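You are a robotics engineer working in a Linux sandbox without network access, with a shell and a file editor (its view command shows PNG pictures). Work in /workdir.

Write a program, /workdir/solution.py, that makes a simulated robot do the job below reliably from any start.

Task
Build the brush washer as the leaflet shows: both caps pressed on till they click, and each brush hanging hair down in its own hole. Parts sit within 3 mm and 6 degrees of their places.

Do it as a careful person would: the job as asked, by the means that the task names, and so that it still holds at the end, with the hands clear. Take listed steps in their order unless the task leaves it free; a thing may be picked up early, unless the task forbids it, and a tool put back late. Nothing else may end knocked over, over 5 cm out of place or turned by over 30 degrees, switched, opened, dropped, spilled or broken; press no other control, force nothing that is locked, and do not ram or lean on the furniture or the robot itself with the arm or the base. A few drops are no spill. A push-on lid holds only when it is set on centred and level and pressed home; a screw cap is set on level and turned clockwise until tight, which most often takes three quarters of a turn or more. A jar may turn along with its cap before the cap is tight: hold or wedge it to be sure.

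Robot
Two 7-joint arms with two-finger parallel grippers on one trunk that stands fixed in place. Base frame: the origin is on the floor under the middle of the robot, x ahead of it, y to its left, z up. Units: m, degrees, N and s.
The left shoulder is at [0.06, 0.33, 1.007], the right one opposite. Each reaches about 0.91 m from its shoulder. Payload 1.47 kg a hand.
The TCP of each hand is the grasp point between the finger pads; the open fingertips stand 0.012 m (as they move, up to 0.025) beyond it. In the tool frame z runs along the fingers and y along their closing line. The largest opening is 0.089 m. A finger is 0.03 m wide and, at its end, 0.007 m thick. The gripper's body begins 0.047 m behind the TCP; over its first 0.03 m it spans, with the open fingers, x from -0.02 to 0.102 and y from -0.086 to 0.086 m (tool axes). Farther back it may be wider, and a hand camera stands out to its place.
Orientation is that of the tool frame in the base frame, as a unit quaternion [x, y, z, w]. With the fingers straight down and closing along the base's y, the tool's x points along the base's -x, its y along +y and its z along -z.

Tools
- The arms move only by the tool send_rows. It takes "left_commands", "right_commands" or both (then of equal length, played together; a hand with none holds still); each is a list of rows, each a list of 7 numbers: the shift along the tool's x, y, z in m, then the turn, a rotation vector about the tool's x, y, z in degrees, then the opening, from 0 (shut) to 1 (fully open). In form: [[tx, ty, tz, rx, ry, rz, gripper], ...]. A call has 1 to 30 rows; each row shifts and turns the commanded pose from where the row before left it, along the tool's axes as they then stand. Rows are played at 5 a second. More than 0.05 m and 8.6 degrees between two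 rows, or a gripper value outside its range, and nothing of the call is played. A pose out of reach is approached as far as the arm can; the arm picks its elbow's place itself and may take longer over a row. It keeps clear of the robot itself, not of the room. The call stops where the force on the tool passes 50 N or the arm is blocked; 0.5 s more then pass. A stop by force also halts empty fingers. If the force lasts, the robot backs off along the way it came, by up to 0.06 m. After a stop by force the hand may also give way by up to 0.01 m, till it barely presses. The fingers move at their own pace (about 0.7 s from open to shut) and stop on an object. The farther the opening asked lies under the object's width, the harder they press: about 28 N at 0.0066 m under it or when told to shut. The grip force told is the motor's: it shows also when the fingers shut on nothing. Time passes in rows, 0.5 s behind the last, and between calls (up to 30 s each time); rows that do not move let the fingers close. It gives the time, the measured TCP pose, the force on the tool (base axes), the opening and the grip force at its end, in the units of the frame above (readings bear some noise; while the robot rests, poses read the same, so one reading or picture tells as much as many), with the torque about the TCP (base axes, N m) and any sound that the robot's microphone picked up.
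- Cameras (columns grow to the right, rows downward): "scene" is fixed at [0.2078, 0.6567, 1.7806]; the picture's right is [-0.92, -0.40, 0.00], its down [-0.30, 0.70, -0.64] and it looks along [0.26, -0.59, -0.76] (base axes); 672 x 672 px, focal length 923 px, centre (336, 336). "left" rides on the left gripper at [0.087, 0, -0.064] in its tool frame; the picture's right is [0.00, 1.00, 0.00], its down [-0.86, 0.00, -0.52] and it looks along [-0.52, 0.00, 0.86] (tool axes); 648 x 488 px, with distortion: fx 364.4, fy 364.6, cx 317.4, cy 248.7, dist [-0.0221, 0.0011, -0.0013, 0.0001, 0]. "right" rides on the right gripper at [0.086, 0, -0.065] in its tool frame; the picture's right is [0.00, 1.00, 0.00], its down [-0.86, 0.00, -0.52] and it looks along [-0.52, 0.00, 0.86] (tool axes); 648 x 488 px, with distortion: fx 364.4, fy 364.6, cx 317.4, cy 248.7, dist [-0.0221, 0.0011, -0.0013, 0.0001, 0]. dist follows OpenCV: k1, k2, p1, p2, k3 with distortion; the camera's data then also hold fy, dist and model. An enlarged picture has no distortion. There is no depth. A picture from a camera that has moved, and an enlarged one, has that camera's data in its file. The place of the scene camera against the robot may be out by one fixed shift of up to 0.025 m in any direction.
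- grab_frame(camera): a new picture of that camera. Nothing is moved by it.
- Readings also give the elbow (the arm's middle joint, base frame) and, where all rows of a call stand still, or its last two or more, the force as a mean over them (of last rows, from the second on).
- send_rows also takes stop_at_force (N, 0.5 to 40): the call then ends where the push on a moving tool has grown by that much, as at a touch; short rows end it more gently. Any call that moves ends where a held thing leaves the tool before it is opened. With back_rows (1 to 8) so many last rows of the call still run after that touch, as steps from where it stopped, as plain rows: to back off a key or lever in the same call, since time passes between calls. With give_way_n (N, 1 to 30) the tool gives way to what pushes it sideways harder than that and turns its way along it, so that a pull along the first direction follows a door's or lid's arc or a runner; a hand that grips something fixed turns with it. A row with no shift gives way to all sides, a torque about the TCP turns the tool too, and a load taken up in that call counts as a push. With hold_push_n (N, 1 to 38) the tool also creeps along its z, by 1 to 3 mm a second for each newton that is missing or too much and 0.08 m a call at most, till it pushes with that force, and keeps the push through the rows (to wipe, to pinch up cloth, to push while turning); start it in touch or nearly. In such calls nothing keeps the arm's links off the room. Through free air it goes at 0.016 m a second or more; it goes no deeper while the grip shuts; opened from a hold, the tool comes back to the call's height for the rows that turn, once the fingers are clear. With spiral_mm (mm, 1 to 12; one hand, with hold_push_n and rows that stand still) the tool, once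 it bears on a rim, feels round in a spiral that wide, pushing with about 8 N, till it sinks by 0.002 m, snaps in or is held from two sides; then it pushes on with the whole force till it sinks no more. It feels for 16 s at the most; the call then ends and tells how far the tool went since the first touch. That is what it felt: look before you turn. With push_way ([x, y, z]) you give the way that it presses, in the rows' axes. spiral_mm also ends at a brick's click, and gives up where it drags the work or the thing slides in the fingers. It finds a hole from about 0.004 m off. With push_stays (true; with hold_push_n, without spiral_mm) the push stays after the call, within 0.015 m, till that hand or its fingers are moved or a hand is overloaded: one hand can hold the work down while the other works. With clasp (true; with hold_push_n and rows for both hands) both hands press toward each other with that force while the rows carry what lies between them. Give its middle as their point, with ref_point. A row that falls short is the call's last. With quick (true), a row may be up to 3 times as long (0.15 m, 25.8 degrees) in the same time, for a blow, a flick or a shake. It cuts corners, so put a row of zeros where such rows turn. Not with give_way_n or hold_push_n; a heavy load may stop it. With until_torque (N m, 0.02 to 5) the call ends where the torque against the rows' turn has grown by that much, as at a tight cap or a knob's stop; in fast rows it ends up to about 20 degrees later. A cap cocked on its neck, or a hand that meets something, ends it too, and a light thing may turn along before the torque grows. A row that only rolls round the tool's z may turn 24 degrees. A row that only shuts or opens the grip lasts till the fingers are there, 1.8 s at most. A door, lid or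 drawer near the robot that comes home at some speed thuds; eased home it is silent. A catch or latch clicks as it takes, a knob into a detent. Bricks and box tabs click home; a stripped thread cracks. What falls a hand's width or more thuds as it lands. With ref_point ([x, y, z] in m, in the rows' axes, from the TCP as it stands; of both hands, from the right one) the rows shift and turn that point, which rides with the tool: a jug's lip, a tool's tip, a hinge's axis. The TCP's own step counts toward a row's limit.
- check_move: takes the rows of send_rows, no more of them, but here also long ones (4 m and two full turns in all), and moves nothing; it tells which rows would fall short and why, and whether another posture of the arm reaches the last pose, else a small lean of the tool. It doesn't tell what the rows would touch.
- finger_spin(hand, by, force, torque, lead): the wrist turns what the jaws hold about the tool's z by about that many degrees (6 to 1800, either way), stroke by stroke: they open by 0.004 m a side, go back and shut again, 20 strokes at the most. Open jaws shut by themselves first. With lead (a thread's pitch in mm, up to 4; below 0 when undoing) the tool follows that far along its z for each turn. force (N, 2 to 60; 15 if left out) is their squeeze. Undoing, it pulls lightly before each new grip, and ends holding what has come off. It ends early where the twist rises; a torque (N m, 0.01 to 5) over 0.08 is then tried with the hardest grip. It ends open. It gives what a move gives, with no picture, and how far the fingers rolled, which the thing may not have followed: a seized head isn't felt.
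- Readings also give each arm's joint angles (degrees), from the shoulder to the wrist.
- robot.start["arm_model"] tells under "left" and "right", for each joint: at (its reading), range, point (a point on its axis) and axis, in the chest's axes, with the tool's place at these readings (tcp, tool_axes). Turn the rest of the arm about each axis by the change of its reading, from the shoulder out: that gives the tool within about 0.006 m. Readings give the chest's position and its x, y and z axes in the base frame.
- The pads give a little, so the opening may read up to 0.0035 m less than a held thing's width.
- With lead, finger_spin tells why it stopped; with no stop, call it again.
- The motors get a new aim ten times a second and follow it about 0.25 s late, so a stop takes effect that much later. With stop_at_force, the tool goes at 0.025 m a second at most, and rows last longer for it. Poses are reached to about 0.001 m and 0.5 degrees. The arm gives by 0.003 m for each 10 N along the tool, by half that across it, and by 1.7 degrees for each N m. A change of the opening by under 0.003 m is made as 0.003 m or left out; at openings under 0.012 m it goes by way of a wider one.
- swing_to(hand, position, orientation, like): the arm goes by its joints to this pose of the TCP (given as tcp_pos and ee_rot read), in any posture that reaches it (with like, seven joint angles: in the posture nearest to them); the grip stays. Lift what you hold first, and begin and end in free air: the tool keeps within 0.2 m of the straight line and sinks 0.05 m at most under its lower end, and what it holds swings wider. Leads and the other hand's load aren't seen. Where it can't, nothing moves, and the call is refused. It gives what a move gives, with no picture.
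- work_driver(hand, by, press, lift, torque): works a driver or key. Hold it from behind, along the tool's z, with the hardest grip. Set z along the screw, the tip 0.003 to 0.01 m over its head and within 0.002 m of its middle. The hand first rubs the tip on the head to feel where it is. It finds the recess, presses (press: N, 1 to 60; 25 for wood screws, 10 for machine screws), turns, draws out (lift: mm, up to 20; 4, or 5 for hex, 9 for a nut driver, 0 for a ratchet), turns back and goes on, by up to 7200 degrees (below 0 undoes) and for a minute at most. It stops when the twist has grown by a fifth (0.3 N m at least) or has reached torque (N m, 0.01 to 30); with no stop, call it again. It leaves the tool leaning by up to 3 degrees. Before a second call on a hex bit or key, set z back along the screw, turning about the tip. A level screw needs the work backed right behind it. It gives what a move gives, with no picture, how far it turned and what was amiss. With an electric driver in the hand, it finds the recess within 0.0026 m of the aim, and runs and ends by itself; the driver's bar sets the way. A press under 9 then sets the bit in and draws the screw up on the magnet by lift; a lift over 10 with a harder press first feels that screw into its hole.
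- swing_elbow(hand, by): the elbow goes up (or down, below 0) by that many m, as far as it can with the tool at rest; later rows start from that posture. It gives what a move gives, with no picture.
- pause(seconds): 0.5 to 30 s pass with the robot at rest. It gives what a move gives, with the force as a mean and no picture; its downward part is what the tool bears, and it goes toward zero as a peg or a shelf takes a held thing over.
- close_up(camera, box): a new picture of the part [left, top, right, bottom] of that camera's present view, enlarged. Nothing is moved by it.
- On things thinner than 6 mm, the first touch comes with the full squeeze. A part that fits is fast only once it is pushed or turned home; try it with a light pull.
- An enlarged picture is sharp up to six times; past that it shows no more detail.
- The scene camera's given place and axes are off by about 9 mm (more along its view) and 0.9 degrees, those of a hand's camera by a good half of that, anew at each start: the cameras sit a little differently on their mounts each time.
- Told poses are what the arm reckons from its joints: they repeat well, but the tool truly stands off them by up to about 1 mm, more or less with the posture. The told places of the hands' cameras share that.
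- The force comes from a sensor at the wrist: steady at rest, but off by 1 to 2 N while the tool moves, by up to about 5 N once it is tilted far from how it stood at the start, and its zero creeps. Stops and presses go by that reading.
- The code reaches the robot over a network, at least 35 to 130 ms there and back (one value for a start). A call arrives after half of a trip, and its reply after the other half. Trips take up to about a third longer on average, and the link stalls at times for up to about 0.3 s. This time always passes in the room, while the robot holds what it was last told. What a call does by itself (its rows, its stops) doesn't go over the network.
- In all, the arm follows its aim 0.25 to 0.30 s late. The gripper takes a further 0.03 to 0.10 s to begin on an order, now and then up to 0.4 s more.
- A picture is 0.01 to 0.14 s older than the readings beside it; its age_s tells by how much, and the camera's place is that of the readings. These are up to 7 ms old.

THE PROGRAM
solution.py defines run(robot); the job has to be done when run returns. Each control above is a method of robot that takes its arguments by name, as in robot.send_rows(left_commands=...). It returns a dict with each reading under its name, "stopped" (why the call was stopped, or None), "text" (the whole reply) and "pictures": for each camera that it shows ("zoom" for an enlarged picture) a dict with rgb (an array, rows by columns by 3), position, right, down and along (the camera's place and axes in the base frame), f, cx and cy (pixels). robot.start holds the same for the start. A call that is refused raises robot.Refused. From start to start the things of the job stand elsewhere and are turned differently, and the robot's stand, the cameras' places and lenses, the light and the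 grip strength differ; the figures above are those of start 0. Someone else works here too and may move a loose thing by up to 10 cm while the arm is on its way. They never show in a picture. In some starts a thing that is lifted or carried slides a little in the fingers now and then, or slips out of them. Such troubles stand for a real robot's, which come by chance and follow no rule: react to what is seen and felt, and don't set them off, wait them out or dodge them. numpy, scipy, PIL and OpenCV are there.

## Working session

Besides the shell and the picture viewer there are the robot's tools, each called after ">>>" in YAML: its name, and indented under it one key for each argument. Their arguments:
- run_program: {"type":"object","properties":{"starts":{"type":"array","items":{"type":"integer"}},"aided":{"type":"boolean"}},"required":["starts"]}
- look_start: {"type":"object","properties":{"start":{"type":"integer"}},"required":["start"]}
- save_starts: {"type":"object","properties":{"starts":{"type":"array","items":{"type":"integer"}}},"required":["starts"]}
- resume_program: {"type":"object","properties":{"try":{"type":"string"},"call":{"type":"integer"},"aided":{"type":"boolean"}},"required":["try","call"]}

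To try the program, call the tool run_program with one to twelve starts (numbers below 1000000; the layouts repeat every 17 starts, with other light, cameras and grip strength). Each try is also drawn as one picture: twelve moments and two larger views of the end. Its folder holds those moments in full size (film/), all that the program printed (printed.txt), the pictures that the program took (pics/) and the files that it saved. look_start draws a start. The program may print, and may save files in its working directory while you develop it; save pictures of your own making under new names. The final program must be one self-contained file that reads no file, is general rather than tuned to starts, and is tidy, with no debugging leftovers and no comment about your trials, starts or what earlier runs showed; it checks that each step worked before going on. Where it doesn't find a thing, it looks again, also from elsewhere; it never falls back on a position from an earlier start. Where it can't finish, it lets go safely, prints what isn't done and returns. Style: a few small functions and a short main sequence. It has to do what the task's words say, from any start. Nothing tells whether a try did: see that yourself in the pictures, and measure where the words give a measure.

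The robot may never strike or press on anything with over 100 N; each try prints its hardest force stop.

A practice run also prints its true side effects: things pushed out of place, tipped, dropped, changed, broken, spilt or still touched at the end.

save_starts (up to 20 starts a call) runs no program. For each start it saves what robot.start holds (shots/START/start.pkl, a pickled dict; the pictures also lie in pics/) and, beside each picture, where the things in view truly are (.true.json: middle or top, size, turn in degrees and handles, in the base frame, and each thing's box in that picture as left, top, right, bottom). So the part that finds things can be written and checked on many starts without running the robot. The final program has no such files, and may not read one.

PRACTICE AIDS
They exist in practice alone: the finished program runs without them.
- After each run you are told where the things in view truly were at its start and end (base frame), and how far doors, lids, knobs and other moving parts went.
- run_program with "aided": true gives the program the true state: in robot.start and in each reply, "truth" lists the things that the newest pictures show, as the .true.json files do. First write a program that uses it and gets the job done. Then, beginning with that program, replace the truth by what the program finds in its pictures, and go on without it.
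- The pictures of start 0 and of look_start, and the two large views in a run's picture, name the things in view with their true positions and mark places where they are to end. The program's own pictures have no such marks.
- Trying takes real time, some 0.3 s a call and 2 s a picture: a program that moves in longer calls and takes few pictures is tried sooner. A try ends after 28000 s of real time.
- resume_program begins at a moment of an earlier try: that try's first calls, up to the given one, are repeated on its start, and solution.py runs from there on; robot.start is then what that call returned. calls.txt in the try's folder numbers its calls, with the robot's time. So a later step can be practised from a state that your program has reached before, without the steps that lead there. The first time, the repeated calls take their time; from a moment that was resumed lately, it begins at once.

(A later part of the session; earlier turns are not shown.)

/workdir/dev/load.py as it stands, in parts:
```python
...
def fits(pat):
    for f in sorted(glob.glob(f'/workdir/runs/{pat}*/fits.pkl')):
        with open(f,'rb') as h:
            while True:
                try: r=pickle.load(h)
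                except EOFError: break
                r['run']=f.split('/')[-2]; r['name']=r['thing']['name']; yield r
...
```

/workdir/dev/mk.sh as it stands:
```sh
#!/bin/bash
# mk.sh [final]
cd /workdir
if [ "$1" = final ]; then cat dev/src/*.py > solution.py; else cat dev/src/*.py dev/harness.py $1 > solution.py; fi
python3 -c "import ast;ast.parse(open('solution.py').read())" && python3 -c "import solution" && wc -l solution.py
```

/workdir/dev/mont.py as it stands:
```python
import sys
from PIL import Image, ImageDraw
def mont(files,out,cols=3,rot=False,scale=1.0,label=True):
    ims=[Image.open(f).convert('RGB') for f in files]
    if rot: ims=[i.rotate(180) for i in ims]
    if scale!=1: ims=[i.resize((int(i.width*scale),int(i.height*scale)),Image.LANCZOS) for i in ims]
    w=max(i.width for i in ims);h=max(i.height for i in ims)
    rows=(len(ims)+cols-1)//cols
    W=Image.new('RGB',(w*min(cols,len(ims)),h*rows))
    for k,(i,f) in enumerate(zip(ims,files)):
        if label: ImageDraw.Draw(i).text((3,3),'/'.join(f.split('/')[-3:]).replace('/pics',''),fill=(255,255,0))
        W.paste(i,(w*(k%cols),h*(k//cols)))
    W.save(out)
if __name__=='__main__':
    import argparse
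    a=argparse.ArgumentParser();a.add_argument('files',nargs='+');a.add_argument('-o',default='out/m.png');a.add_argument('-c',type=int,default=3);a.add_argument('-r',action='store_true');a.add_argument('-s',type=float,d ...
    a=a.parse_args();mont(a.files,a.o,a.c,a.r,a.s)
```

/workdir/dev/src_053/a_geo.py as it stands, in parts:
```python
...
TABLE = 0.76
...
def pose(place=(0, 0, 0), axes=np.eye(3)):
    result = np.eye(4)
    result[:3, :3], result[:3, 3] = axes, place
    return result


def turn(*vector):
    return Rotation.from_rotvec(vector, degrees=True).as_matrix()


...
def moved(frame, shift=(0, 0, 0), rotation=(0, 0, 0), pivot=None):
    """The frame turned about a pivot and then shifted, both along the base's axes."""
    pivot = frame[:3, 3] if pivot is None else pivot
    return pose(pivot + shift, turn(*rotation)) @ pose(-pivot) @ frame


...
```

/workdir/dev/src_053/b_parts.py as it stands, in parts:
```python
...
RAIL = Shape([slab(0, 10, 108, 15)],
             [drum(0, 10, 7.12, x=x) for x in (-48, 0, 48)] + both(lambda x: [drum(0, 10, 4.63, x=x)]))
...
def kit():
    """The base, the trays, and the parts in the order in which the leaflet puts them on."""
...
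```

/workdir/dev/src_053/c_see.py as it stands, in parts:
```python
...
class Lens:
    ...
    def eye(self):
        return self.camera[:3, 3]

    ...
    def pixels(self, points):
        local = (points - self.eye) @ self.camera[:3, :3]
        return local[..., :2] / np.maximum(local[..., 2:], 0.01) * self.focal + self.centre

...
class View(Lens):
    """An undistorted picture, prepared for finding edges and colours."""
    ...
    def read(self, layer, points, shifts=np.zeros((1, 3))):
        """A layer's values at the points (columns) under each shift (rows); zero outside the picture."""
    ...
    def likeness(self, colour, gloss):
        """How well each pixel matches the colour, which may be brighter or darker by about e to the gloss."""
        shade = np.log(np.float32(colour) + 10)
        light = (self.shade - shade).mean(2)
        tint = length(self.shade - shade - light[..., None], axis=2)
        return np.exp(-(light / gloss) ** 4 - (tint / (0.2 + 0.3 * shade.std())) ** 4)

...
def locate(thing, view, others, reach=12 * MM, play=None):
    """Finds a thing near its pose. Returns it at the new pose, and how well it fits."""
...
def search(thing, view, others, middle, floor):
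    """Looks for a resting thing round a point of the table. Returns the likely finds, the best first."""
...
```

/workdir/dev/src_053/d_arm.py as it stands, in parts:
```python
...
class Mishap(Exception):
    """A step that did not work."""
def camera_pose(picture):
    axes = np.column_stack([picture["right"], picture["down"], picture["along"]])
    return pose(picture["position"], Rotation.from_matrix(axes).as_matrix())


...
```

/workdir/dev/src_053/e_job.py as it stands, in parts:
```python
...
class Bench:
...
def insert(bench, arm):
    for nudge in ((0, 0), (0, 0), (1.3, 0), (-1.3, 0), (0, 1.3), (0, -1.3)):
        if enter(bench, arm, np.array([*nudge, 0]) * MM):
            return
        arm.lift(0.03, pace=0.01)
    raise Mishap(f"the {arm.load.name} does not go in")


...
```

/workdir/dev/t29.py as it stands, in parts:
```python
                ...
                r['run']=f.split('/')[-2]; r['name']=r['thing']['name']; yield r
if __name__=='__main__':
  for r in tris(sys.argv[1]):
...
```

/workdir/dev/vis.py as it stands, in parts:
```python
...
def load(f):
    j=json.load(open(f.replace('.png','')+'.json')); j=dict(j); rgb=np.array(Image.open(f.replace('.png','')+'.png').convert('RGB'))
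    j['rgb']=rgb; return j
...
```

View /workdir/out/a.png

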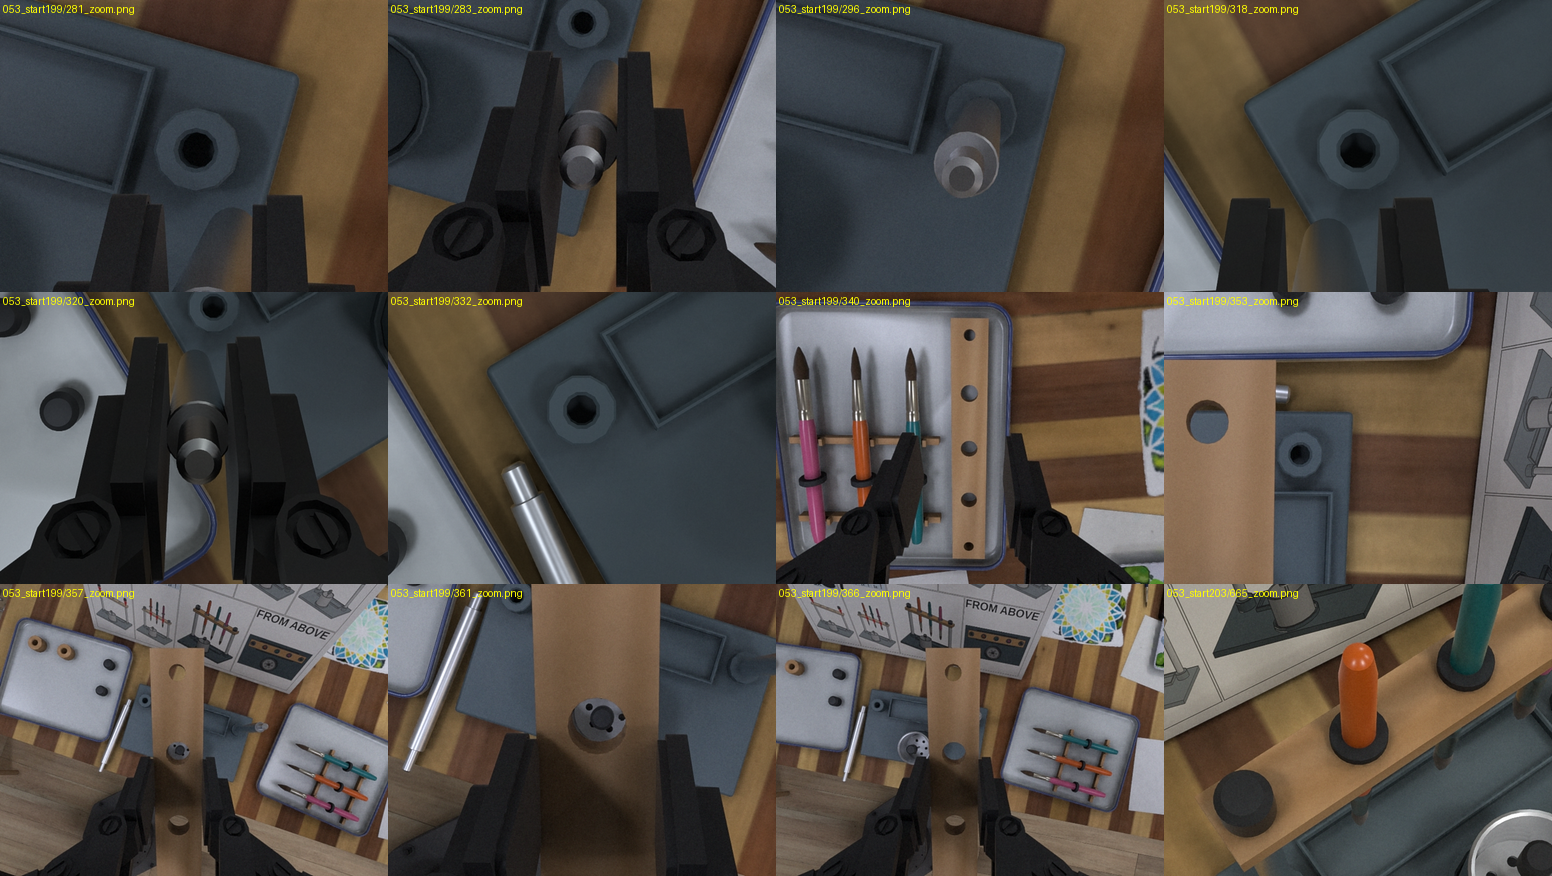

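```bash
cd /workdir; cat > dev/stop.py <<'EOF'

# ======== stop after the posts / at the first long search
_b1 = build
def build(bench, part):
    if part.shape is RAIL: raise Mishap("practice stop")
    return _b1(bench, part)
_rel1 = relocate
def relocate(bench, part):
    if part.mishaps > 1: raise RuntimeError("practice stop")
    return _rel1(bench, part)
EOF
dev/mk.sh dev/stop.py
```

```text
1361 solution.py
```

>>> run_program:
  starts: [199,204]
  aided: true

```text
start 199: the program ran to its end; ended at 387 s after 282 calls; force stops 0; side effects: none; picture: runs/054_start199/film.png
truly, at the start (base frame, m): washer base middle [0.626, -0.142, 0.774], turned -89.0 degrees; rinsing pot middle [0.61, 0.19, 0.792], turned -87.0 degrees; pot sieve middle [0.614, 0.1, 0.801], turned -87.0 degrees; washer post middle [0.7, 0.199, 0.845], turned -87.0 degrees; washer post middle [0.703, 0.139, 0.845], turned -87.0 degrees; brush rail middle [0.714, -0.442, 0.769], turned -95.0 degrees; orange brush middle [0.623, -0.436, 0.778], turned -5.0 degrees; teal brush middle [0.667, -0.44, 0.778], turned -5.0 degrees; pink brush middle [0.579, -0.432, 0.778], turned -5.0 degrees; post cap middle [0.706, 0.049, 0.772], turned -87.0 degrees; post cap middle [0.651, 0.047, 0.772], turned -87.0 degrees; washer part tray middle [0.648, 0.126, 0.77], turned -87.0 degrees
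truly, at the end (base frame, m): washer base middle [0.626, -0.142, 0.774], turned -89.0 degrees; rinsing pot middle [0.596, -0.143, 0.8], turned -91.0 degrees; pot sieve middle [0.595, -0.143, 0.813], turned -88.0 degrees; washer post middle [0.663, -0.236, 0.853], turned -116.0 degrees; washer post middle [0.66, -0.046, 0.853], turned -101.0 degrees; brush rail middle [0.714, -0.442, 0.769], turned -95.0 degrees; orange brush middle [0.623, -0.436, 0.778], turned -5.0 degrees; teal brush middle [0.667, -0.44, 0.778], turned -5.0 degrees; pink brush middle [0.579, -0.432, 0.778], turned -5.0 degrees; post cap middle [0.706, 0.049, 0.772], turned -87.0 degrees; post cap middle [0.651, 0.047, 0.772], turned -87.0 degrees; hanging part tray middle [0.648, -0.436, 0.768], turned -95.0 degrees
truly, parts that move: brush drawer slides from 0 (shut) to 300 (open) mm: 0 at the start, 0 to 0 on the way, 0 at the end
Stopped: practice stop. Not done: ['rail', 'cap', 'cap', 'orange brush', 'teal brush', 'pink brush']

start 204: the program ran to its end; ended at 368 s after 277 calls; force stops 0; side effects: none; picture: runs/054_start204/film.png
truly, at the start (base frame, m): washer base middle [0.623, -0.052, 0.774], turned -91.0 degrees; rinsing pot middle [0.568, 0.291, 0.792], turned -95.0 degrees; pot sieve middle [0.561, 0.202, 0.801], turned -95.0 degrees; washer post middle [0.659, 0.289, 0.845], turned -95.0 degrees; washer post middle [0.654, 0.229, 0.845], turned -95.0 degrees; brush rail middle [0.667, -0.322, 0.769], turned -93.0 degrees; orange brush middle [0.577, -0.319, 0.778], turned -3.0 degrees; teal brush middle [0.621, -0.321, 0.778], turned -3.0 degrees; pink brush middle [0.533, -0.316, 0.778], turned -3.0 degrees; post cap middle [0.645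, 0.139, 0.772], turned -95.0 degrees; post cap middle [0.591, 0.144, 0.772], turned -95.0 degrees; blank sheet middle [0.58, -0.56, 0.76], its own corners [[0.499, -0.483, 0.761], [0.511, -0.648, 0.761], [0.661, -0.637, 0.761], [0.649, -0.472, 0.761]], 100% lying open; washer part tray middle [0.598, 0.224, 0.77], turned -95.0 degrees
truly, at the end (base frame, m): washer base middle [0.623, -0.052, 0.774], turned -91.0 degrees; rinsing pot middle [0.594, -0.051, 0.8], turned -116.0 degrees; pot sieve middle [0.593, -0.051, 0.813], turned -91.0 degrees; washer post middle [0.656, -0.147, 0.853], turned -111.0 degrees; washer post middle [0.66, 0.042, 0.853], turned -96.0 degrees; brush rail middle [0.667, -0.322, 0.769], turned -93.0 degrees; orange brush middle [0.577, -0.319, 0.778], turned -3.0 degrees; teal brush middle [0.621, -0.321, 0.778], turned -3.0 degrees; pink brush middle [0.533, -0.316, 0.778], turned -3.0 degrees; post cap middle [0.645, 0.139, 0.772], turned -95.0 degrees; post cap middle [0.591, 0.144, 0.772], turned -95.0 degrees; blank sheet middle [0.58, -0.56, 0.76], its own corners [[0.499, -0.483, 0.761], [0.511, -0.648, 0.761], [0.661, -0.637, 0.761], [0.649, -0.472, 0.761]], 100% lying open; hanging part tray middle [0.601, -0.318, 0.768], turned -93.0 degrees; washer part tray middle [0.598, 0.224, 0.77], turned -95.0 degrees
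truly, parts that move: brush drawer slides from 0 (shut) to 300 (open) mm: 0 at the start, 0 to 0 on the way, 0 at the end
Stopped: practice stop. Not done: ['rail', 'cap', 'cap', 'orange brush', 'teal brush', 'pink brush']
```

```bash
cd /workdir; cat > solution.py <<'EOF'
def run(robot):
    s = robot.start
    print("stopped:", s.get("stopped"))
    print("\n".join(l for l in s.get("text", "").split("\n") if not l.startswith(("truth", "chest")) and "elbow" not in l and "joint" not in l)[:900])
    r = robot.grab_frame(camera="right"); r = robot.grab_frame(camera="left")
    r = robot.grab_frame(camera="scene")
    print([(t["centre"], t["tilt"]) for t in r.get("truth", []) if "post" in t["name"] and "cap" not in t["name"]])
EOF
```

```text
(no output)
```

>>> resume_program:
  try: "053_start199"
  call: 289
  aided: true

```text
start 199: the program ran to its end; ended at 387 s after 3 calls; force stops 0; side effects: bw post0 is still touched; picture: runs/055_start199/film.png
truly, at the start (base frame, m): washer base middle [0.626, -0.142, 0.774], turned -89.0 degrees; rinsing pot middle [0.61, 0.19, 0.792], turned -87.0 degrees; pot sieve middle [0.614, 0.1, 0.801], turned -87.0 degrees; washer post middle [0.7, 0.199, 0.845], turned -87.0 degrees; washer post middle [0.703, 0.139, 0.845], turned -87.0 degrees; brush rail middle [0.714, -0.442, 0.769], turned -95.0 degrees; orange brush middle [0.623, -0.436, 0.778], turned -5.0 degrees; teal brush middle [0.667, -0.44, 0.778], turned -5.0 degrees; pink brush middle [0.579, -0.432, 0.778], turned -5.0 degrees; post cap middle [0.706, 0.049, 0.772], turned -87.0 degrees; post cap middle [0.651, 0.047, 0.772], turned -87.0 degrees; washer part tray middle [0.648, 0.126, 0.77], turned -87.0 degrees
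truly, at the end (base frame, m): washer base middle [0.626, -0.142, 0.774], turned -89.0 degrees; rinsing pot middle [0.597, -0.142, 0.8], turned -97.0 degrees; pot sieve middle [0.596, -0.142, 0.813], turned -89.0 degrees; washer post middle [0.658, -0.045, 0.868], turned -106.0 degrees; washer post middle [0.665, -0.236, 0.853], turned -108.0 degrees; brush rail middle [0.714, -0.442, 0.769], turned -95.0 degrees; orange brush middle [0.623, -0.436, 0.778], turned -5.0 degrees; teal brush middle [0.667, -0.44, 0.778], turned -5.0 degrees; pink brush middle [0.579, -0.432, 0.778], turned -5.0 degrees; post cap middle [0.706, 0.049, 0.772], turned -87.0 degrees; post cap middle [0.651, 0.047, 0.772], turned -87.0 degrees; washer part tray middle [0.648, 0.126, 0.77], turned -87.0 degrees; washer leaflet middle [0.865, -0.105, 0.893], turned -90.0 degrees; brush drawer middle [0.696, -0.06, 0.648], slid to 0.0 (shut 0.0, open 0.3); hanging part tray middle [0.648, -0.436, 0.768], turned -95.0 degrees
truly, parts that move: brush drawer slides from 0 (shut) to 300 (open) mm: 0 at the start, 0 to 0 on the way, 0 at the end
stopped: stopped in row 3 (left hand): the force on the tool changed by as much as was asked; the commanded pose now lies on the row's line, as far along as the tool got
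clock: 387.0
left_tcp_pos: [0.6492, -0.0409, 0.903]
left_ee_rot: [0.916, -0.237, 0.312, 0.079]
left_force: [-0.1, 0.1, -0.9]
left_wrist_torque: [-0.02, -0.04, -0.01]
left_grip_width: 0.0136
left_finger_force: 27.5
right_tcp_pos: [0.4197, -0.4502, 1.0998]
right_ee_rot: [0.964, -0.001, 0.265, 0.0]
right_force: [-0.3, 0.8, -0.4]
right_wrist_torque: [-0.07, -0.08, -0.06]
right_grip_width: 0.0883
right_finger_force: 0.1
stopped in row 3 (left hand): the force on the tool changed by as much as was asked; the commanded pose now lies on the row's line, as far along as the tool got
[([0.658, -0.045, 0.868], 6), ([0.665, -0.236, 0.853], 1)]
```

>>> resume_program:
  try: "053_start199"
  call: 287
  aided: true

```text
start 199: the program ran to its end; ended at 385 s after 3 calls; force stops 0; side effects: bw post0 is still touched; picture: runs/056_start199/film.png
truly, at the start (base frame, m): washer base middle [0.626, -0.142, 0.774], turned -89.0 degrees; rinsing pot middle [0.61, 0.19, 0.792], turned -87.0 degrees; pot sieve middle [0.614, 0.1, 0.801], turned -87.0 degrees; washer post middle [0.7, 0.199, 0.845], turned -87.0 degrees; washer post middle [0.703, 0.139, 0.845], turned -87.0 degrees; brush rail middle [0.714, -0.442, 0.769], turned -95.0 degrees; orange brush middle [0.623, -0.436, 0.778], turned -5.0 degrees; teal brush middle [0.667, -0.44, 0.778], turned -5.0 degrees; pink brush middle [0.579, -0.432, 0.778], turned -5.0 degrees; post cap middle [0.706, 0.049, 0.772], turned -87.0 degrees; post cap middle [0.651, 0.047, 0.772], turned -87.0 degrees; washer part tray middle [0.648, 0.126, 0.77], turned -87.0 degrees
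truly, at the end (base frame, m): washer base middle [0.626, -0.142, 0.774], turned -89.0 degrees; rinsing pot middle [0.597, -0.142, 0.8], turned -97.0 degrees; pot sieve middle [0.596, -0.142, 0.813], turned -89.0 degrees; washer post middle [0.656, -0.044, 0.867], turned -106.0 degrees; washer post middle [0.665, -0.236, 0.853], turned -108.0 degrees; brush rail middle [0.714, -0.442, 0.769], turned -95.0 degrees; orange brush middle [0.623, -0.436, 0.778], turned -5.0 degrees; teal brush middle [0.667, -0.44, 0.778], turned -5.0 degrees; pink brush middle [0.579, -0.432, 0.778], turned -5.0 degrees; post cap middle [0.706, 0.049, 0.772], turned -87.0 degrees; post cap middle [0.651, 0.047, 0.772], turned -87.0 degrees; washer part tray middle [0.648, 0.126, 0.77], turned -87.0 degrees; washer leaflet middle [0.865, -0.105, 0.893], turned -90.0 degrees; brush drawer middle [0.696, -0.06, 0.648], slid to 0.0 (shut 0.0, open 0.3); hanging part tray middle [0.648, -0.436, 0.768], turned -95.0 degrees
truly, parts that move: brush drawer slides from 0 (shut) to 300 (open) mm: 0 at the start, 0 to 0 on the way, 0 at the end
stopped: None
clock: 384.8
left_tcp_pos: [0.6462, -0.0399, 0.9124]
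left_ee_rot: [0.916, -0.237, 0.316, 0.077]
left_force: [-2.4, 2.0, 23.3]
left_wrist_torque: [0.02, -0.3, 0.0]
left_grip_width: 0.0136
left_finger_force: 27.1
right_tcp_pos: [0.4193, -0.4502, 1.1]
right_ee_rot: [0.964, -0.001, 0.265, 0.0]
right_force: [0.0, 0.5, -0.5]
right_wrist_torque: [-0.03, -0.05, -0.04]
right_grip_width: 0.0883
right_finger_force: 0.1
[([0.656, -0.044, 0.867], 7), ([0.665, -0.236, 0.853], 1)]
```

>>> resume_program:
  try: "053_start199"
  call: 288
  aided: true

```text
start 199: the program ran to its end; ended at 386 s after 3 calls; force stops 0; side effects: bw post0 is still touched; picture: runs/057_start199/film.png
truly, at the start (base frame, m): washer base middle [0.626, -0.142, 0.774], turned -89.0 degrees; rinsing pot middle [0.61, 0.19, 0.792], turned -87.0 degrees; pot sieve middle [0.614, 0.1, 0.801], turned -87.0 degrees; washer post middle [0.7, 0.199, 0.845], turned -87.0 degrees; washer post middle [0.703, 0.139, 0.845], turned -87.0 degrees; brush rail middle [0.714, -0.442, 0.769], turned -95.0 degrees; orange brush middle [0.623, -0.436, 0.778], turned -5.0 degrees; teal brush middle [0.667, -0.44, 0.778], turned -5.0 degrees; pink brush middle [0.579, -0.432, 0.778], turned -5.0 degrees; post cap middle [0.706, 0.049, 0.772], turned -87.0 degrees; post cap middle [0.651, 0.047, 0.772], turned -87.0 degrees; washer part tray middle [0.648, 0.126, 0.77], turned -87.0 degrees
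truly, at the end (base frame, m): washer base middle [0.626, -0.142, 0.774], turned -89.0 degrees; rinsing pot middle [0.597, -0.142, 0.8], turned -97.0 degrees; pot sieve middle [0.596, -0.142, 0.813], turned -89.0 degrees; washer post middle [0.658, -0.045, 0.867], turned -106.0 degrees; washer post middle [0.665, -0.236, 0.853], turned -108.0 degrees; brush rail middle [0.714, -0.442, 0.769], turned -95.0 degrees; orange brush middle [0.623, -0.436, 0.778], turned -5.0 degrees; teal brush middle [0.667, -0.44, 0.778], turned -5.0 degrees; pink brush middle [0.579, -0.432, 0.778], turned -5.0 degrees; post cap middle [0.706, 0.049, 0.772], turned -87.0 degrees; post cap middle [0.651, 0.047, 0.772], turned -87.0 degrees; washer part tray middle [0.648, 0.126, 0.77], turned -87.0 degrees; washer leaflet middle [0.865, -0.105, 0.893], turned -90.0 degrees; brush drawer middle [0.696, -0.06, 0.648], slid to 0.0 (shut 0.0, open 0.3); hanging part tray middle [0.648, -0.436, 0.768], turned -95.0 degrees
truly, parts that move: brush drawer slides from 0 (shut) to 300 (open) mm: 0 at the start, 0 to 0 on the way, 0 at the end
stopped: None
clock: 385.7
left_tcp_pos: [0.6486, -0.0408, 0.9124]
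left_ee_rot: [0.916, -0.238, 0.314, 0.077]
left_force: [-2.7, 2.5, 24.9]
left_wrist_torque: [0.14, -0.1, 0.0]
left_grip_width: 0.0136
left_finger_force: 27.5
right_tcp_pos: [0.4191, -0.4501, 1.1001]
right_ee_rot: [0.964, -0.001, 0.265, 0.0]
right_force: [-0.1, 0.6, -0.4]
right_wrist_torque: [-0.04, -0.05, -0.06]
right_grip_width: 0.0883
right_finger_force: 0.1
[([0.658, -0.045, 0.867], 6), ([0.665, -0.236, 0.853], 1)]
```

```bash
cd /workdir; dev/mk.sh final; cat dev/load.py | head -40; cat > /tmp/s.py <<'EOF'
import glob,re,collections,numpy as np
out=collections.defaultdict(list)
for f in sorted(glob.glob('/workdir/runs/04[0-9]_*/log2.txt')+glob.glob('/workdir/runs/05*/log2.txt')):
    part=None; ph=None; k=0
    for l in open(f):
        if '=====' in l: part=l.split('===== ')[1].strip().split()[-1]; ph=None
        if ' held ' in l: ph='ins'; k=0
        if ' see ' in l or 'MISHAP' in l: ph=None
        m=re.search(r'send . (\d+) .* F \[(\S+), (\S+), (\S+)\] w',l)
        if m and ph:
            k+=1
            if k<=(8 if part=='rail' else 5) and 'stopped' not in l: out[part].append((float(m.group(4)),f.split('/')[3],l[:12],k))
for p,v in out.items():
    v.sort(); print(p,len(v),'min',v[0][0],'top',[(a,b,c.split()[0],k) for a,b,c,k in v[-5:]])
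EOF
python3 /tmp/s.py
```

```text
1240 solution.py
import sys,glob,pickle,re,numpy as np,cv2
sys.path.insert(0,'/workdir')
src=''.join(open(f).read() for f in sorted(glob.glob('/workdir/dev/src/*.py')))
import types; S=types.ModuleType('S'); sys.modules['S']=S; exec(compile(src,'src','exec'),S.__dict__)
from S import *
np.set_printoptions(precision=1,suppress=True,linewidth=200)
NM={'base':'washer base','pot':'rinsing pot','sieve':'pot sieve','post':'washer post','cap':'post cap','rail':'brush rail'}
H={'base':28,'pot':56,'sieve':74,'post':159,'cap':16,'rail':10,'tray':18}
def fits(pat):
    for f in sorted(glob.glob(f'/workdir/runs/{pat}*/fits.pkl')):
        with open(f,'rb') as h:
            while True:
                try: r=pickle.load(h)
                except EOFError: break
                r['run']=f.split('/')[-2]; r['name']=r['thing']['name']; yield r
def centre(name,P): return put(P,(0,0,H.get(name,174)*MM/2))
def true(r,c):
    T=[t for t in r.get('truth') or [] if t['name'].endswith(NM.get(r['name'],r['name']))]
    return min(T,key=lambda t:length(t['centre']-c)) if T else None
def body(d):
    s=Shape([drum(0,1,1)]); s.blocks,s.solids,s.drawn=d['blocks'],d['solids'],len(d['blocks']); return Body(s,d['pose'])
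def view(r):
    pic=dict(r['pic'],rgb=cv2.imdecode(r['pic']['rgb'],1)); v=View(pic,r['camera']); v.rgb=pic['rgb']; return v
def thing(r):
    b,t,p=kit(); x=next(x for x in (b,*t,*p) if x.name==r['name']); x.pose=r['thing']['pose'].copy()
    if r.get('built'): x.built=True
    return x
def draw(v,b,others,name):
    im=v.rgb.astype(np.float32); im=(255*(im/max(np.percentile(im,98),1)).clip(0,1)**.7).astype(np.uint8)
    P,T=outline(b,v,others)
    if len(P):
        P=put(b.pose,P); n,g,w=match(v,P,T@b.pose[:3,:3].T,2)
        for p,k in zip(v.pixels(P),w): cv2.circle(im,tuple((p*16).astype(int).tolist()),18,(int(255*(1-k)),int(255*k),0),-1,cv2.LINE_AA,4)
    cv2.imwrite(name,im[...,::-1])
pot 240 min -2.0 top [(2.1, '051_start195', '[140', 3), (2.5, '051_start195', '[142', 5), (3.1, '040_start159', '[141', 4), (5.1, '040_start159', '[142', 5), (5.7, '051_start195', '[141', 4)]
sieve 195 min -3.0 top [(0.9, '046_start182', '[215', 1), (0.9, '046_start182', '[218', 4), (1.0, '040_start159', '[460', 5), (1.0, '046_start182', '[217', 3), (1.3, '046_start182', '[216', 2)]
post 398 min -2.3 top [(1.2, '045_start174', '[211', 4), (1.3, '040_start159', '[492', 3), (1.3, '040_start159', '[494', 5), (1.4, '045_start174', '[212', 5), (1.6, '040_start159', '[491', 2)]
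rail 272 min -1.9 top [(0.8, '051_start195', '[494', 6), (0.9, '046_start182', '[325', 3), (0.9, '046_start182', '[327', 5), (0.9, '046_start182', '[328', 6), (0.9, '051_start195', '[495', 7)]
cap 315 min -1.8 top [(1.7, '040_start159', '[664', 1), (1.7, '046_start182', '[361', 2), (1.9, '046_start182', '[362', 3), (1.9, '046_start182', '[364', 5), (2.2, '046_start182', '[360', 1)]
brush 473 min -6.5 top [(1.9, '046_start182', '[504', 3), (2.0, '046_start182', '[468', 4), (2.1, '046_start182', '[467', 3), (2.1, '046_start182', '[541', 3), (2.2, '046_start182', '[542', 4)]
```

```bash
cd /workdir; cat > /tmp/s2.py <<'EOF'
import glob,pickle,collections,numpy as np
NM={'pot':'rinsing pot','sieve':'pot sieve','post':'washer post','cap':'post cap','rail':'brush rail'}
H={'pot':56,'sieve':74,'post':159,'cap':16,'rail':10}
out=collections.defaultdict(list)
for f in sorted(glob.glob('/workdir/runs/03[3-9]_*/fits.pkl')+glob.glob('/workdir/runs/0[45]*/fits.pkl')):
    with open(f,'rb') as h:
        while True:
            try: d=pickle.load(h)
            except EOFError: break
            if not d.get('built') or d['play']: continue
            n=d['thing']['name']; P=d['thing']['pose']; c=P[:3,3]+P[:3,2]*H.get(n,174)/2000
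            T=[t for t in d['truth'] or [] if t['name'].endswith(NM.get(n,n))]
            there=None if not d['truth'] else any(np.linalg.norm(t['centre']-c)<.008 for t in T)
            far=np.linalg.norm(d['camera'][:3,3]-P[:3,3])>.33 and d['camera'][2,2]>-.97
            out[(n.split()[-1],'far' if far else 'near',there)].append(round(d['score'],2))
for k in sorted(out,key=str):
    v=sorted(out[k]); print(k,len(v),v[:6],'..',v[len(v)//2],'..',v[-4:])
EOF
python3 /tmp/s2.py
```

```text
('brush', 'far', False) 2 [np.float64(0.1), np.float64(0.12)] .. 0.12 .. [np.float64(0.1), np.float64(0.12)]
('brush', 'far', None) 51 [np.float64(0.49), np.float64(0.51), np.float64(0.51), np.float64(0.51), np.float64(0.51), np.float64(0.52)] .. 0.56 .. [np.float64(0.63), np.float64(0.63), np.float64(0.63), np.float64(0.64)]
('brush', 'far', True) 111 [np.float64(0.43), np.float64(0.48), np.float64(0.49), np.float64(0.5), np.float64(0.5), np.float64(0.5)] .. 0.57 .. [np.float64(0.65), np.float64(0.65), np.float64(0.65), np.float64(0.65)]
('brush', 'near', None) 51 [np.float64(0.4), np.float64(0.45), np.float64(0.46), np.float64(0.46), np.float64(0.47), np.float64(0.47)] .. 0.56 .. [np.float64(0.65), np.float64(0.66), np.float64(0.67), np.float64(0.71)]
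('brush', 'near', True) 109 [np.float64(0.23), np.float64(0.26), np.float64(0.43), np.float64(0.44), np.float64(0.45), np.float64(0.45)] .. 0.55 .. [np.float64(0.63), np.float64(0.64), np.float64(0.64), np.float64(0.64)]
('cap', 'far', False) 1 [np.float64(0.1)] .. 0.1 .. [np.float64(0.1)]
('cap', 'far', None) 39 [np.float64(0.54), np.float64(0.58), np.float64(0.62), np.float64(0.63), np.float64(0.63), np.float64(0.63)] .. 0.71 .. [np.float64(0.77), np.float64(0.79), np.float64(0.79), np.float64(0.83)]
('cap', 'far', True) 76 [np.float64(0.6), np.float64(0.61), np.float64(0.61), np.float64(0.62), np.float64(0.62), np.float64(0.64)] .. 0.73 .. [np.float64(0.83), np.float64(0.84), np.float64(0.84), np.float64(0.84)]
('cap', 'near', None) 169 [np.float64(0.6), np.float64(0.65), np.float64(0.65), np.float64(0.66), np.float64(0.67), np.float64(0.67)] .. 0.77 .. [np.float64(0.89), np.float64(0.89), np.float64(0.89), np.float64(0.89)]
('cap', 'near', True) 362 [0, np.float64(0.56), np.float64(0.59), np.float64(0.6), np.float64(0.61), np.float64(0.61)] .. 0.78 .. [np.float64(0.93), np.float64(0.93), np.float64(0.93), np.float64(0.93)]
('post', 'far', False) 14 [np.float64(0.04), np.float64(0.07), np.float64(0.08), np.float64(0.08), np.float64(0.08), np.float64(0.08)] .. 0.11 .. [np.float64(0.14), np.float64(0.15), np.float64(0.15), np.float64(0.15)]
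('post', 'far', True) 6 [np.float64(0.54), np.float64(0.55), np.float64(0.63), np.float64(0.65), np.float64(0.73), np.float64(0.76)] .. 0.65 .. [np.float64(0.63), np.float64(0.65), np.float64(0.73), np.float64(0.76)]
('post', 'near', None) 108 [np.float64(0.33), np.float64(0.36), np.float64(0.37), np.float64(0.39), np.float64(0.41), np.float64(0.42)] .. 0.59 .. [np.float64(0.8), np.float64(0.82), np.float64(0.82), np.float64(0.87)]
('post', 'near', True) 278 [np.float64(0.2), np.float64(0.22), np.float64(0.22), np.float64(0.23), np.float64(0.23), np.float64(0.24)] .. 0.61 .. [np.float64(0.79), np.float64(0.8), np.float64(0.81), np.float64(0.82)]
('pot', 'far', False) 1 [np.float64(0.13)] .. 0.13 .. [np.float64(0.13)]
('pot', 'far', None) 17 [np.float64(0.59), np.float64(0.61), np.float64(0.61), np.float64(0.63), np.float64(0.65), np.float64(0.66)] .. 0.69 .. [np.float64(0.74), np.float64(0.75), np.float64(0.76), np.float64(0.76)]
('pot', 'far', True) 36 [np.float64(0.58), np.float64(0.64), np.float64(0.64), np.float64(0.66), np.float64(0.66), np.float64(0.66)] .. 0.7 .. [np.float64(0.75), np.float64(0.75), np.float64(0.75), np.float64(0.76)]
('pot', 'near', False) 1 [np.float64(0.19)] .. 0.19 .. [np.float64(0.19)]
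('pot', 'near', None) 36 [np.float64(0.55), np.float64(0.58), np.float64(0.59), np.float64(0.61), np.float64(0.61), np.float64(0.62)] .. 0.69 .. [np.float64(0.79), np.float64(0.81), np.float64(0.84), np.float64(0.84)]
('pot', 'near', True) 113 [np.float64(0.37), np.float64(0.51), np.float64(0.53), np.float64(0.54), np.float64(0.55), np.float64(0.56)] .. 0.68 .. [np.float64(0.8), np.float64(0.81), np.float64(0.81), np.float64(0.81)]
('rail', 'far', False) 12 [np.float64(0.07), np.float64(0.1), np.float64(0.11), np.float64(0.11), np.float64(0.11), np.float64(0.11)] .. 0.12 .. [np.float64(0.13), np.float64(0.14), np.float64(0.15), np.float64(0.16)]
('rail', 'far', True) 8 [np.float64(0.61), np.float64(0.62), np.float64(0.65), np.float64(0.66), np.float64(0.81), np.float64(0.81)] .. 0.81 .. [np.float64(0.81), np.float64(0.81), np.float64(0.83), np.float64(0.86)]
('rail', 'near', False) 2 [np.float64(0.09), np.float64(0.1)] .. 0.1 .. [np.float64(0.09), np.float64(0.1)]
('rail', 'near', None) 71 [np.float64(0.42), np.float64(0.48), np.float64(0.49), np.float64(0.5), np.float64(0.54), np.float64(0.55)] .. 0.77 .. [np.float64(0.87), np.float64(0.87), np.float64(0.88), np.float64(0.88)]
('rail', 'near', True) 149 [np.float64(0.47), np.float64(0.53), np.float64(0.55), np.float64(0.56), np.float64(0.58), np.float64(0.58)] .. 0.76 .. [np.float64(0.9), np.float64(0.91), np.float64(0.91), np.float64(0.93)]
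('sieve', 'far', False) 7 [np.float64(0.03), np.float64(0.04), np.float64(0.06), np.float64(0.07), np.float64(0.08), np.float64(0.08)] .. 0.07 .. [np.float64(0.07), np.float64(0.08), np.float64(0.08), np.float64(0.19)]
('sieve', 'far', None) 17 [np.float64(0.59), np.float64(0.64), np.float64(0.65), np.float64(0.66), np.float64(0.68), np.float64(0.68)] .. 0.7 .. [np.float64(0.76), np.float64(0.76), np.float64(0.76), np.float64(0.79)]
('sieve', 'far', True) 37 [np.float64(0.52), np.float64(0.62), np.float64(0.62), np.float64(0.63), np.float64(0.63), np.float64(0.65)] .. 0.71 .. [np.float64(0.76), np.float64(0.77), np.float64(0.77), np.float64(0.77)]
('sieve', 'near', None) 18 [np.float64(0.38), np.float64(0.55), np.float64(0.56), np.float64(0.57), np.float64(0.58), np.float64(0.58)] .. 0.64 .. [np.float64(0.68), np.float64(0.69), np.float64(0.77), np.float64(0.8)]
('sieve', 'near', True) 50 [np.float64(0.41), np.float64(0.44), np.float64(0.46), np.float64(0.53), np.float64(0.55), np.float64(0.55)] .. 0.63 .. [np.float64(0.69), np.float64(0.69), np.float64(0.69), np.float64(0.8)]
```

```bash
cd /workdir; sed -n '245,330p' runs/053_start204/calls.txt | awk '{printf "%s:%s:%s ", $1,$2,substr($4,1,5)}'; echo; python3 - <<'EOF'
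import glob,json
fs=sorted(glob.glob('/workdir/runs/053_start204/pics/*_zoom.json'),key=lambda f:int(f.split('/')[-1].split('_')[0]))
print([(f.split('/')[-1].split('_')[0],round(json.load(open(f))['f'])) for f in fs if 270<int(f.split('/')[-1].split('_')[0])<470])
EOF
ls runs/054_start204/*.pkl
```

```text
245:299.8:send_ 246:302.6:send_ 247:303.4:send_ 248:304.5:pause 249:304.6:close 250:305.9:pause 251:306.0:close 252:308.1:send_ 253:309.7:send_ 254:310.5:send_ 255:311.3:send_ 256:312.1:send_ 257:313.1:send_ 258:314.6:send_ 259:315.6:send_ 260:316.8:send_ 261:318.0:send_ 262:319.1:pause 263:319.1:close 264:324.9:send_ 265:326.5:send_ 266:327.7:swing 267:332.1:check 268:335.2:send_ 269:340.1:send_ 270:341.2:pause 271:341.3:close 272:344.9:send_ 273:345.9:pause 274:346.0:close 275:346.9:send_ 276:347.8:send_ 277:349.2:send_ 278:350.4:send_ 279:351.4:send_ 280:353.7:send_ 281:354.7:send_ 282:355.9:send_ 283:357.3:send_ 284:361.6:send_ 285:362.4:send_ 286:365.4:send_ 287:367.0:send_ 288:368.1:pause 289:368.1:close 290:369.9:pause 291:370.0:close 292:371.6:send_ 293:372.4:send_ 294:373.4:pause 295:373.5:close 296:376.0:pause 297:376.1:close 298:380.2:send_ 299:381.7:send_ 300:382.8:pause 301:382.9:close 302:386.8:send_ 303:387.6:send_ 304:388.7:pause 305:388.8:close 306:391.3:send_ 307:392.3:send_ 308:397.9:pause 309:398.0:close 310:401.5:send_ 311:402.3:send_ 312:403.4:pause 313:403.4:close 314:407.2:send_ 315:408.0:send_ 316:409.0:pause 317:409.1:close 318:411.6:send_ 319:412.6:send_ 320:417.9:pause 321:417.9:close 322:419.6:pause 323:419.6:close 324:421.2:pause 325:421.3:close 326:422.9:pause 327:423.0:close 328:425.9:send_ 329:426.8:send_ 330:427.8:pause 
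[('271', 1424), ('275', 934), ('284', 1335), ('286', 805), ('299', 1260), ('308', 1424), ('312', 949), ('328', 354), ('330', 732), ('334', 354), ('336', 1557), ('340', 842), ('345', 832), ('349', 1612), ('353', 860), ('358', 870), ('362', 1025), ('364', 1080), ('366', 1095), ('368', 1097), ('372', 696), ('377', 800), ('381', 1246), ('383', 1096), ('387', 712), ('392', 764), ('396', 1099), ('398', 1097), ('402', 716), ('406', 764), ('413', 354), ('415', 1607), ('419', 929), ('423', 789), ('428', 1526), ('432', 907), ('436', 821), ('440', 817), ('445', 863), ('449', 725), ('453', 990), ('455', 1077), ('457', 1558), ('459', 974), ('461', 1064), ('463', 1568), ('465', 1074)]
runs/054_start204/fits.pkl
runs/054_start204/state140.pkl
runs/054_start204/state173.pkl
runs/054_start204/state210.pkl
runs/054_start204/state244.pkl
```

```bash
cd /workdir; python3 dev/mont.py runs/053_start204/pics/{334,336,340,345,349,413}_zoom.png -c 3 -s 0.8 -o out/a.png
```

```text
(no output)
```

View /workdir/out/a.png

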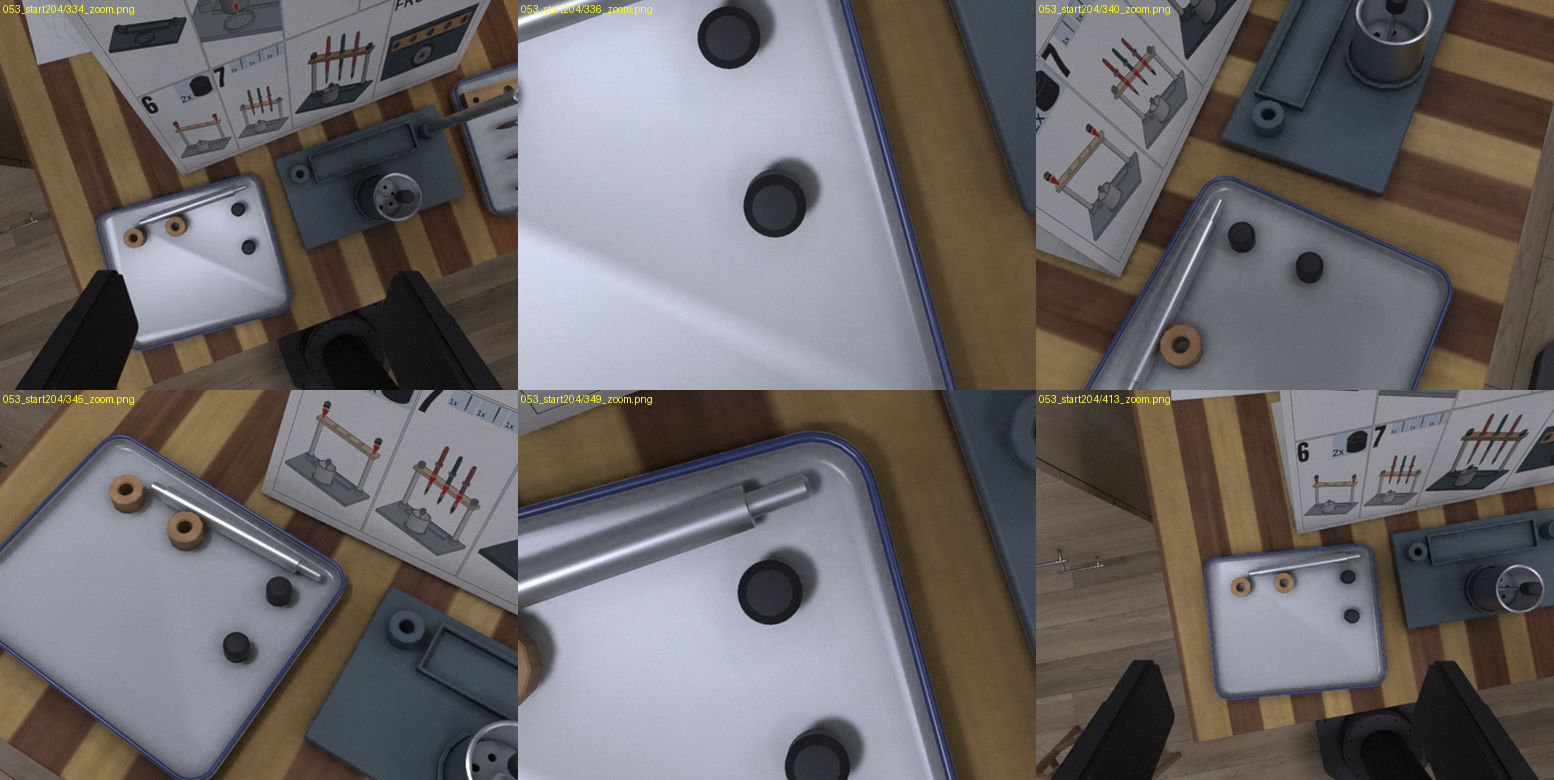

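```bash
cd /workdir; cat > dev/t31.py <<'EOF'
import sys; sys.path.insert(0,'/workdir/dev'); from load import *
import json,time
st=pickle.load(open('/workdir/runs/054_start204/state244.pkl','rb'))
base,trays,parts=kit()
for t,(p,s,b) in zip((base,*trays,*parts),st['things']): t.pose,t.seat,t.built=p,s,b
post=parts[3]; post.fallen=True
others=[t for t in (base,*trays,*parts) if t is not post]
class B: pass
b=B(); b.base=base; b.trays=trays
floor=lambda p: Bench.floor(b,p)
def pic(n):
    d=json.load(open(f'/workdir/runs/053_start204/pics/{n}_zoom.json')); d['rgb']=cv2.imread(f'/workdir/runs/053_start204/pics/{n}_zoom.png')[...,::-1].copy()
    v=View(d,camera_pose(d)@st['arms'][0][1]); v.rgb=d['rgb']; return v
C=np.array([.674,.195,.771])
if __name__=='__main__':
  for n in (334,413):
    v=pic(n); spot=v.eye+v.camera[:3,2]*(TABLE-v.eye[2])/v.camera[2,2]
    t=time.time(); r=search(post,v,others,spot,floor); print(n,spot*1e3,round(time.time()-t,1))
    for g in r: print('   ',g.middle*1e3,g.pose[:3,2].round(2).tolist(),round(locate(g,v,others,.005)[1],2))
    for yaw in (88,268):
        g=replace(post,pose=pose((0,0,0),turn(0,0,yaw)@turn(0,90,0))); g.pose=moved(g.pose,C-g.middle)
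        f,s=locate(g,v,others); print('  true',yaw,f.middle*1e3,round(s,2),v.read(v.likeness(post.colour,1.2),f.spots).round(2).tolist(),[v.rgb[int(y),int(x)].tolist() for x,y in v.pixels(f.spots)])
EOF
python3 dev/t31.py
```

```text
334 [653.2 113.1 760. ] 1.2
    [645.2 130.6 845.5] [0.02, 0.0, 1.0] 0.58
    [605.9 134.6 845.6] [0.07, -0.02, 1.0] 0.64
    [765.2 -16.2 841.8] [-0.05, 0.1, 0.99] 0.44
    [742.6 -31.  841.7] [-0.07, 0.05, 1.0] 0.39
    [657.  188.9 845.6] [-0.06, -0.04, 1.0] 0.37
    [680.4 183.5 771. ] [0.09, 1.0, 0.0] 0.33
    [761.8 179.6 841.8] [0.09, -0.05, 0.99] 0.41
    [708.8 143.3 841.7] [0.09, -0.03, 1.0] 0.29
    [681.7 196.4 771. ] [-0.1, -1.0, -0.0] 0.32
    [683.5 216.1 771. ] [0.11, 0.99, -0.0] 0.27
  true 88 [681.5 183.6 771. ] 0.32 [[0.9599999785423279, 0.9599999785423279, 0.9800000190734863]] [[163, 166, 183], [165, 167, 183], [90, 92, 101]]
  true 268 [681.7 196.4 771. ] 0.32 [[0.9900000095367432, 0.9599999785423279, 0.949999988079071]] [[90, 91, 97], [111, 115, 128], [168, 173, 189]]
413 [646.  221.9 760. ] 1.1
    [601.9 159.4 846.4] [0.11, 0.16, 0.98] 0.71
    [642.1 159.3 845.8] [0.05, 0.11, 0.99] 0.68
    [778.3 191.2 767. ] [-1.0, -0.03, -0.0] 0.47
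    [828.3 200.7 841.5] [-0.0, 0.04, 1.0] 0.45
    [772.3 193.1 841.9] [-0.07, -0.1, 0.99] 0.41
    [653.4 222.8 845.5] [-0.02, 0.01, 1.0] 0.29
    [657.7 254.7 845.9] [-0.06, 0.11, 0.99] 0.39
    [779.9 126.  841.7] [-0.06, 0.06, 1.0] 0.28
    [683.6 176.4 771. ] [-0.09, -1.0, -0.0] 0.26
    [689.6 255.6 771. ] [0.04, 1.0, 0.0] 0.23
  true 88 [682.7 189.3 771. ] 0.11 [[0.9700000286102295, 0.9700000286102295, 0.9700000286102295]] [[125, 129, 141], [106, 109, 119], [73, 75, 83]]
  true 268 [685.1 192.9 771. ] 0.12 [[0.9800000190734863, 0.9700000286102295, 0.9700000286102295]] [[69, 73, 77], [90, 95, 102], [117, 120, 133]]
```

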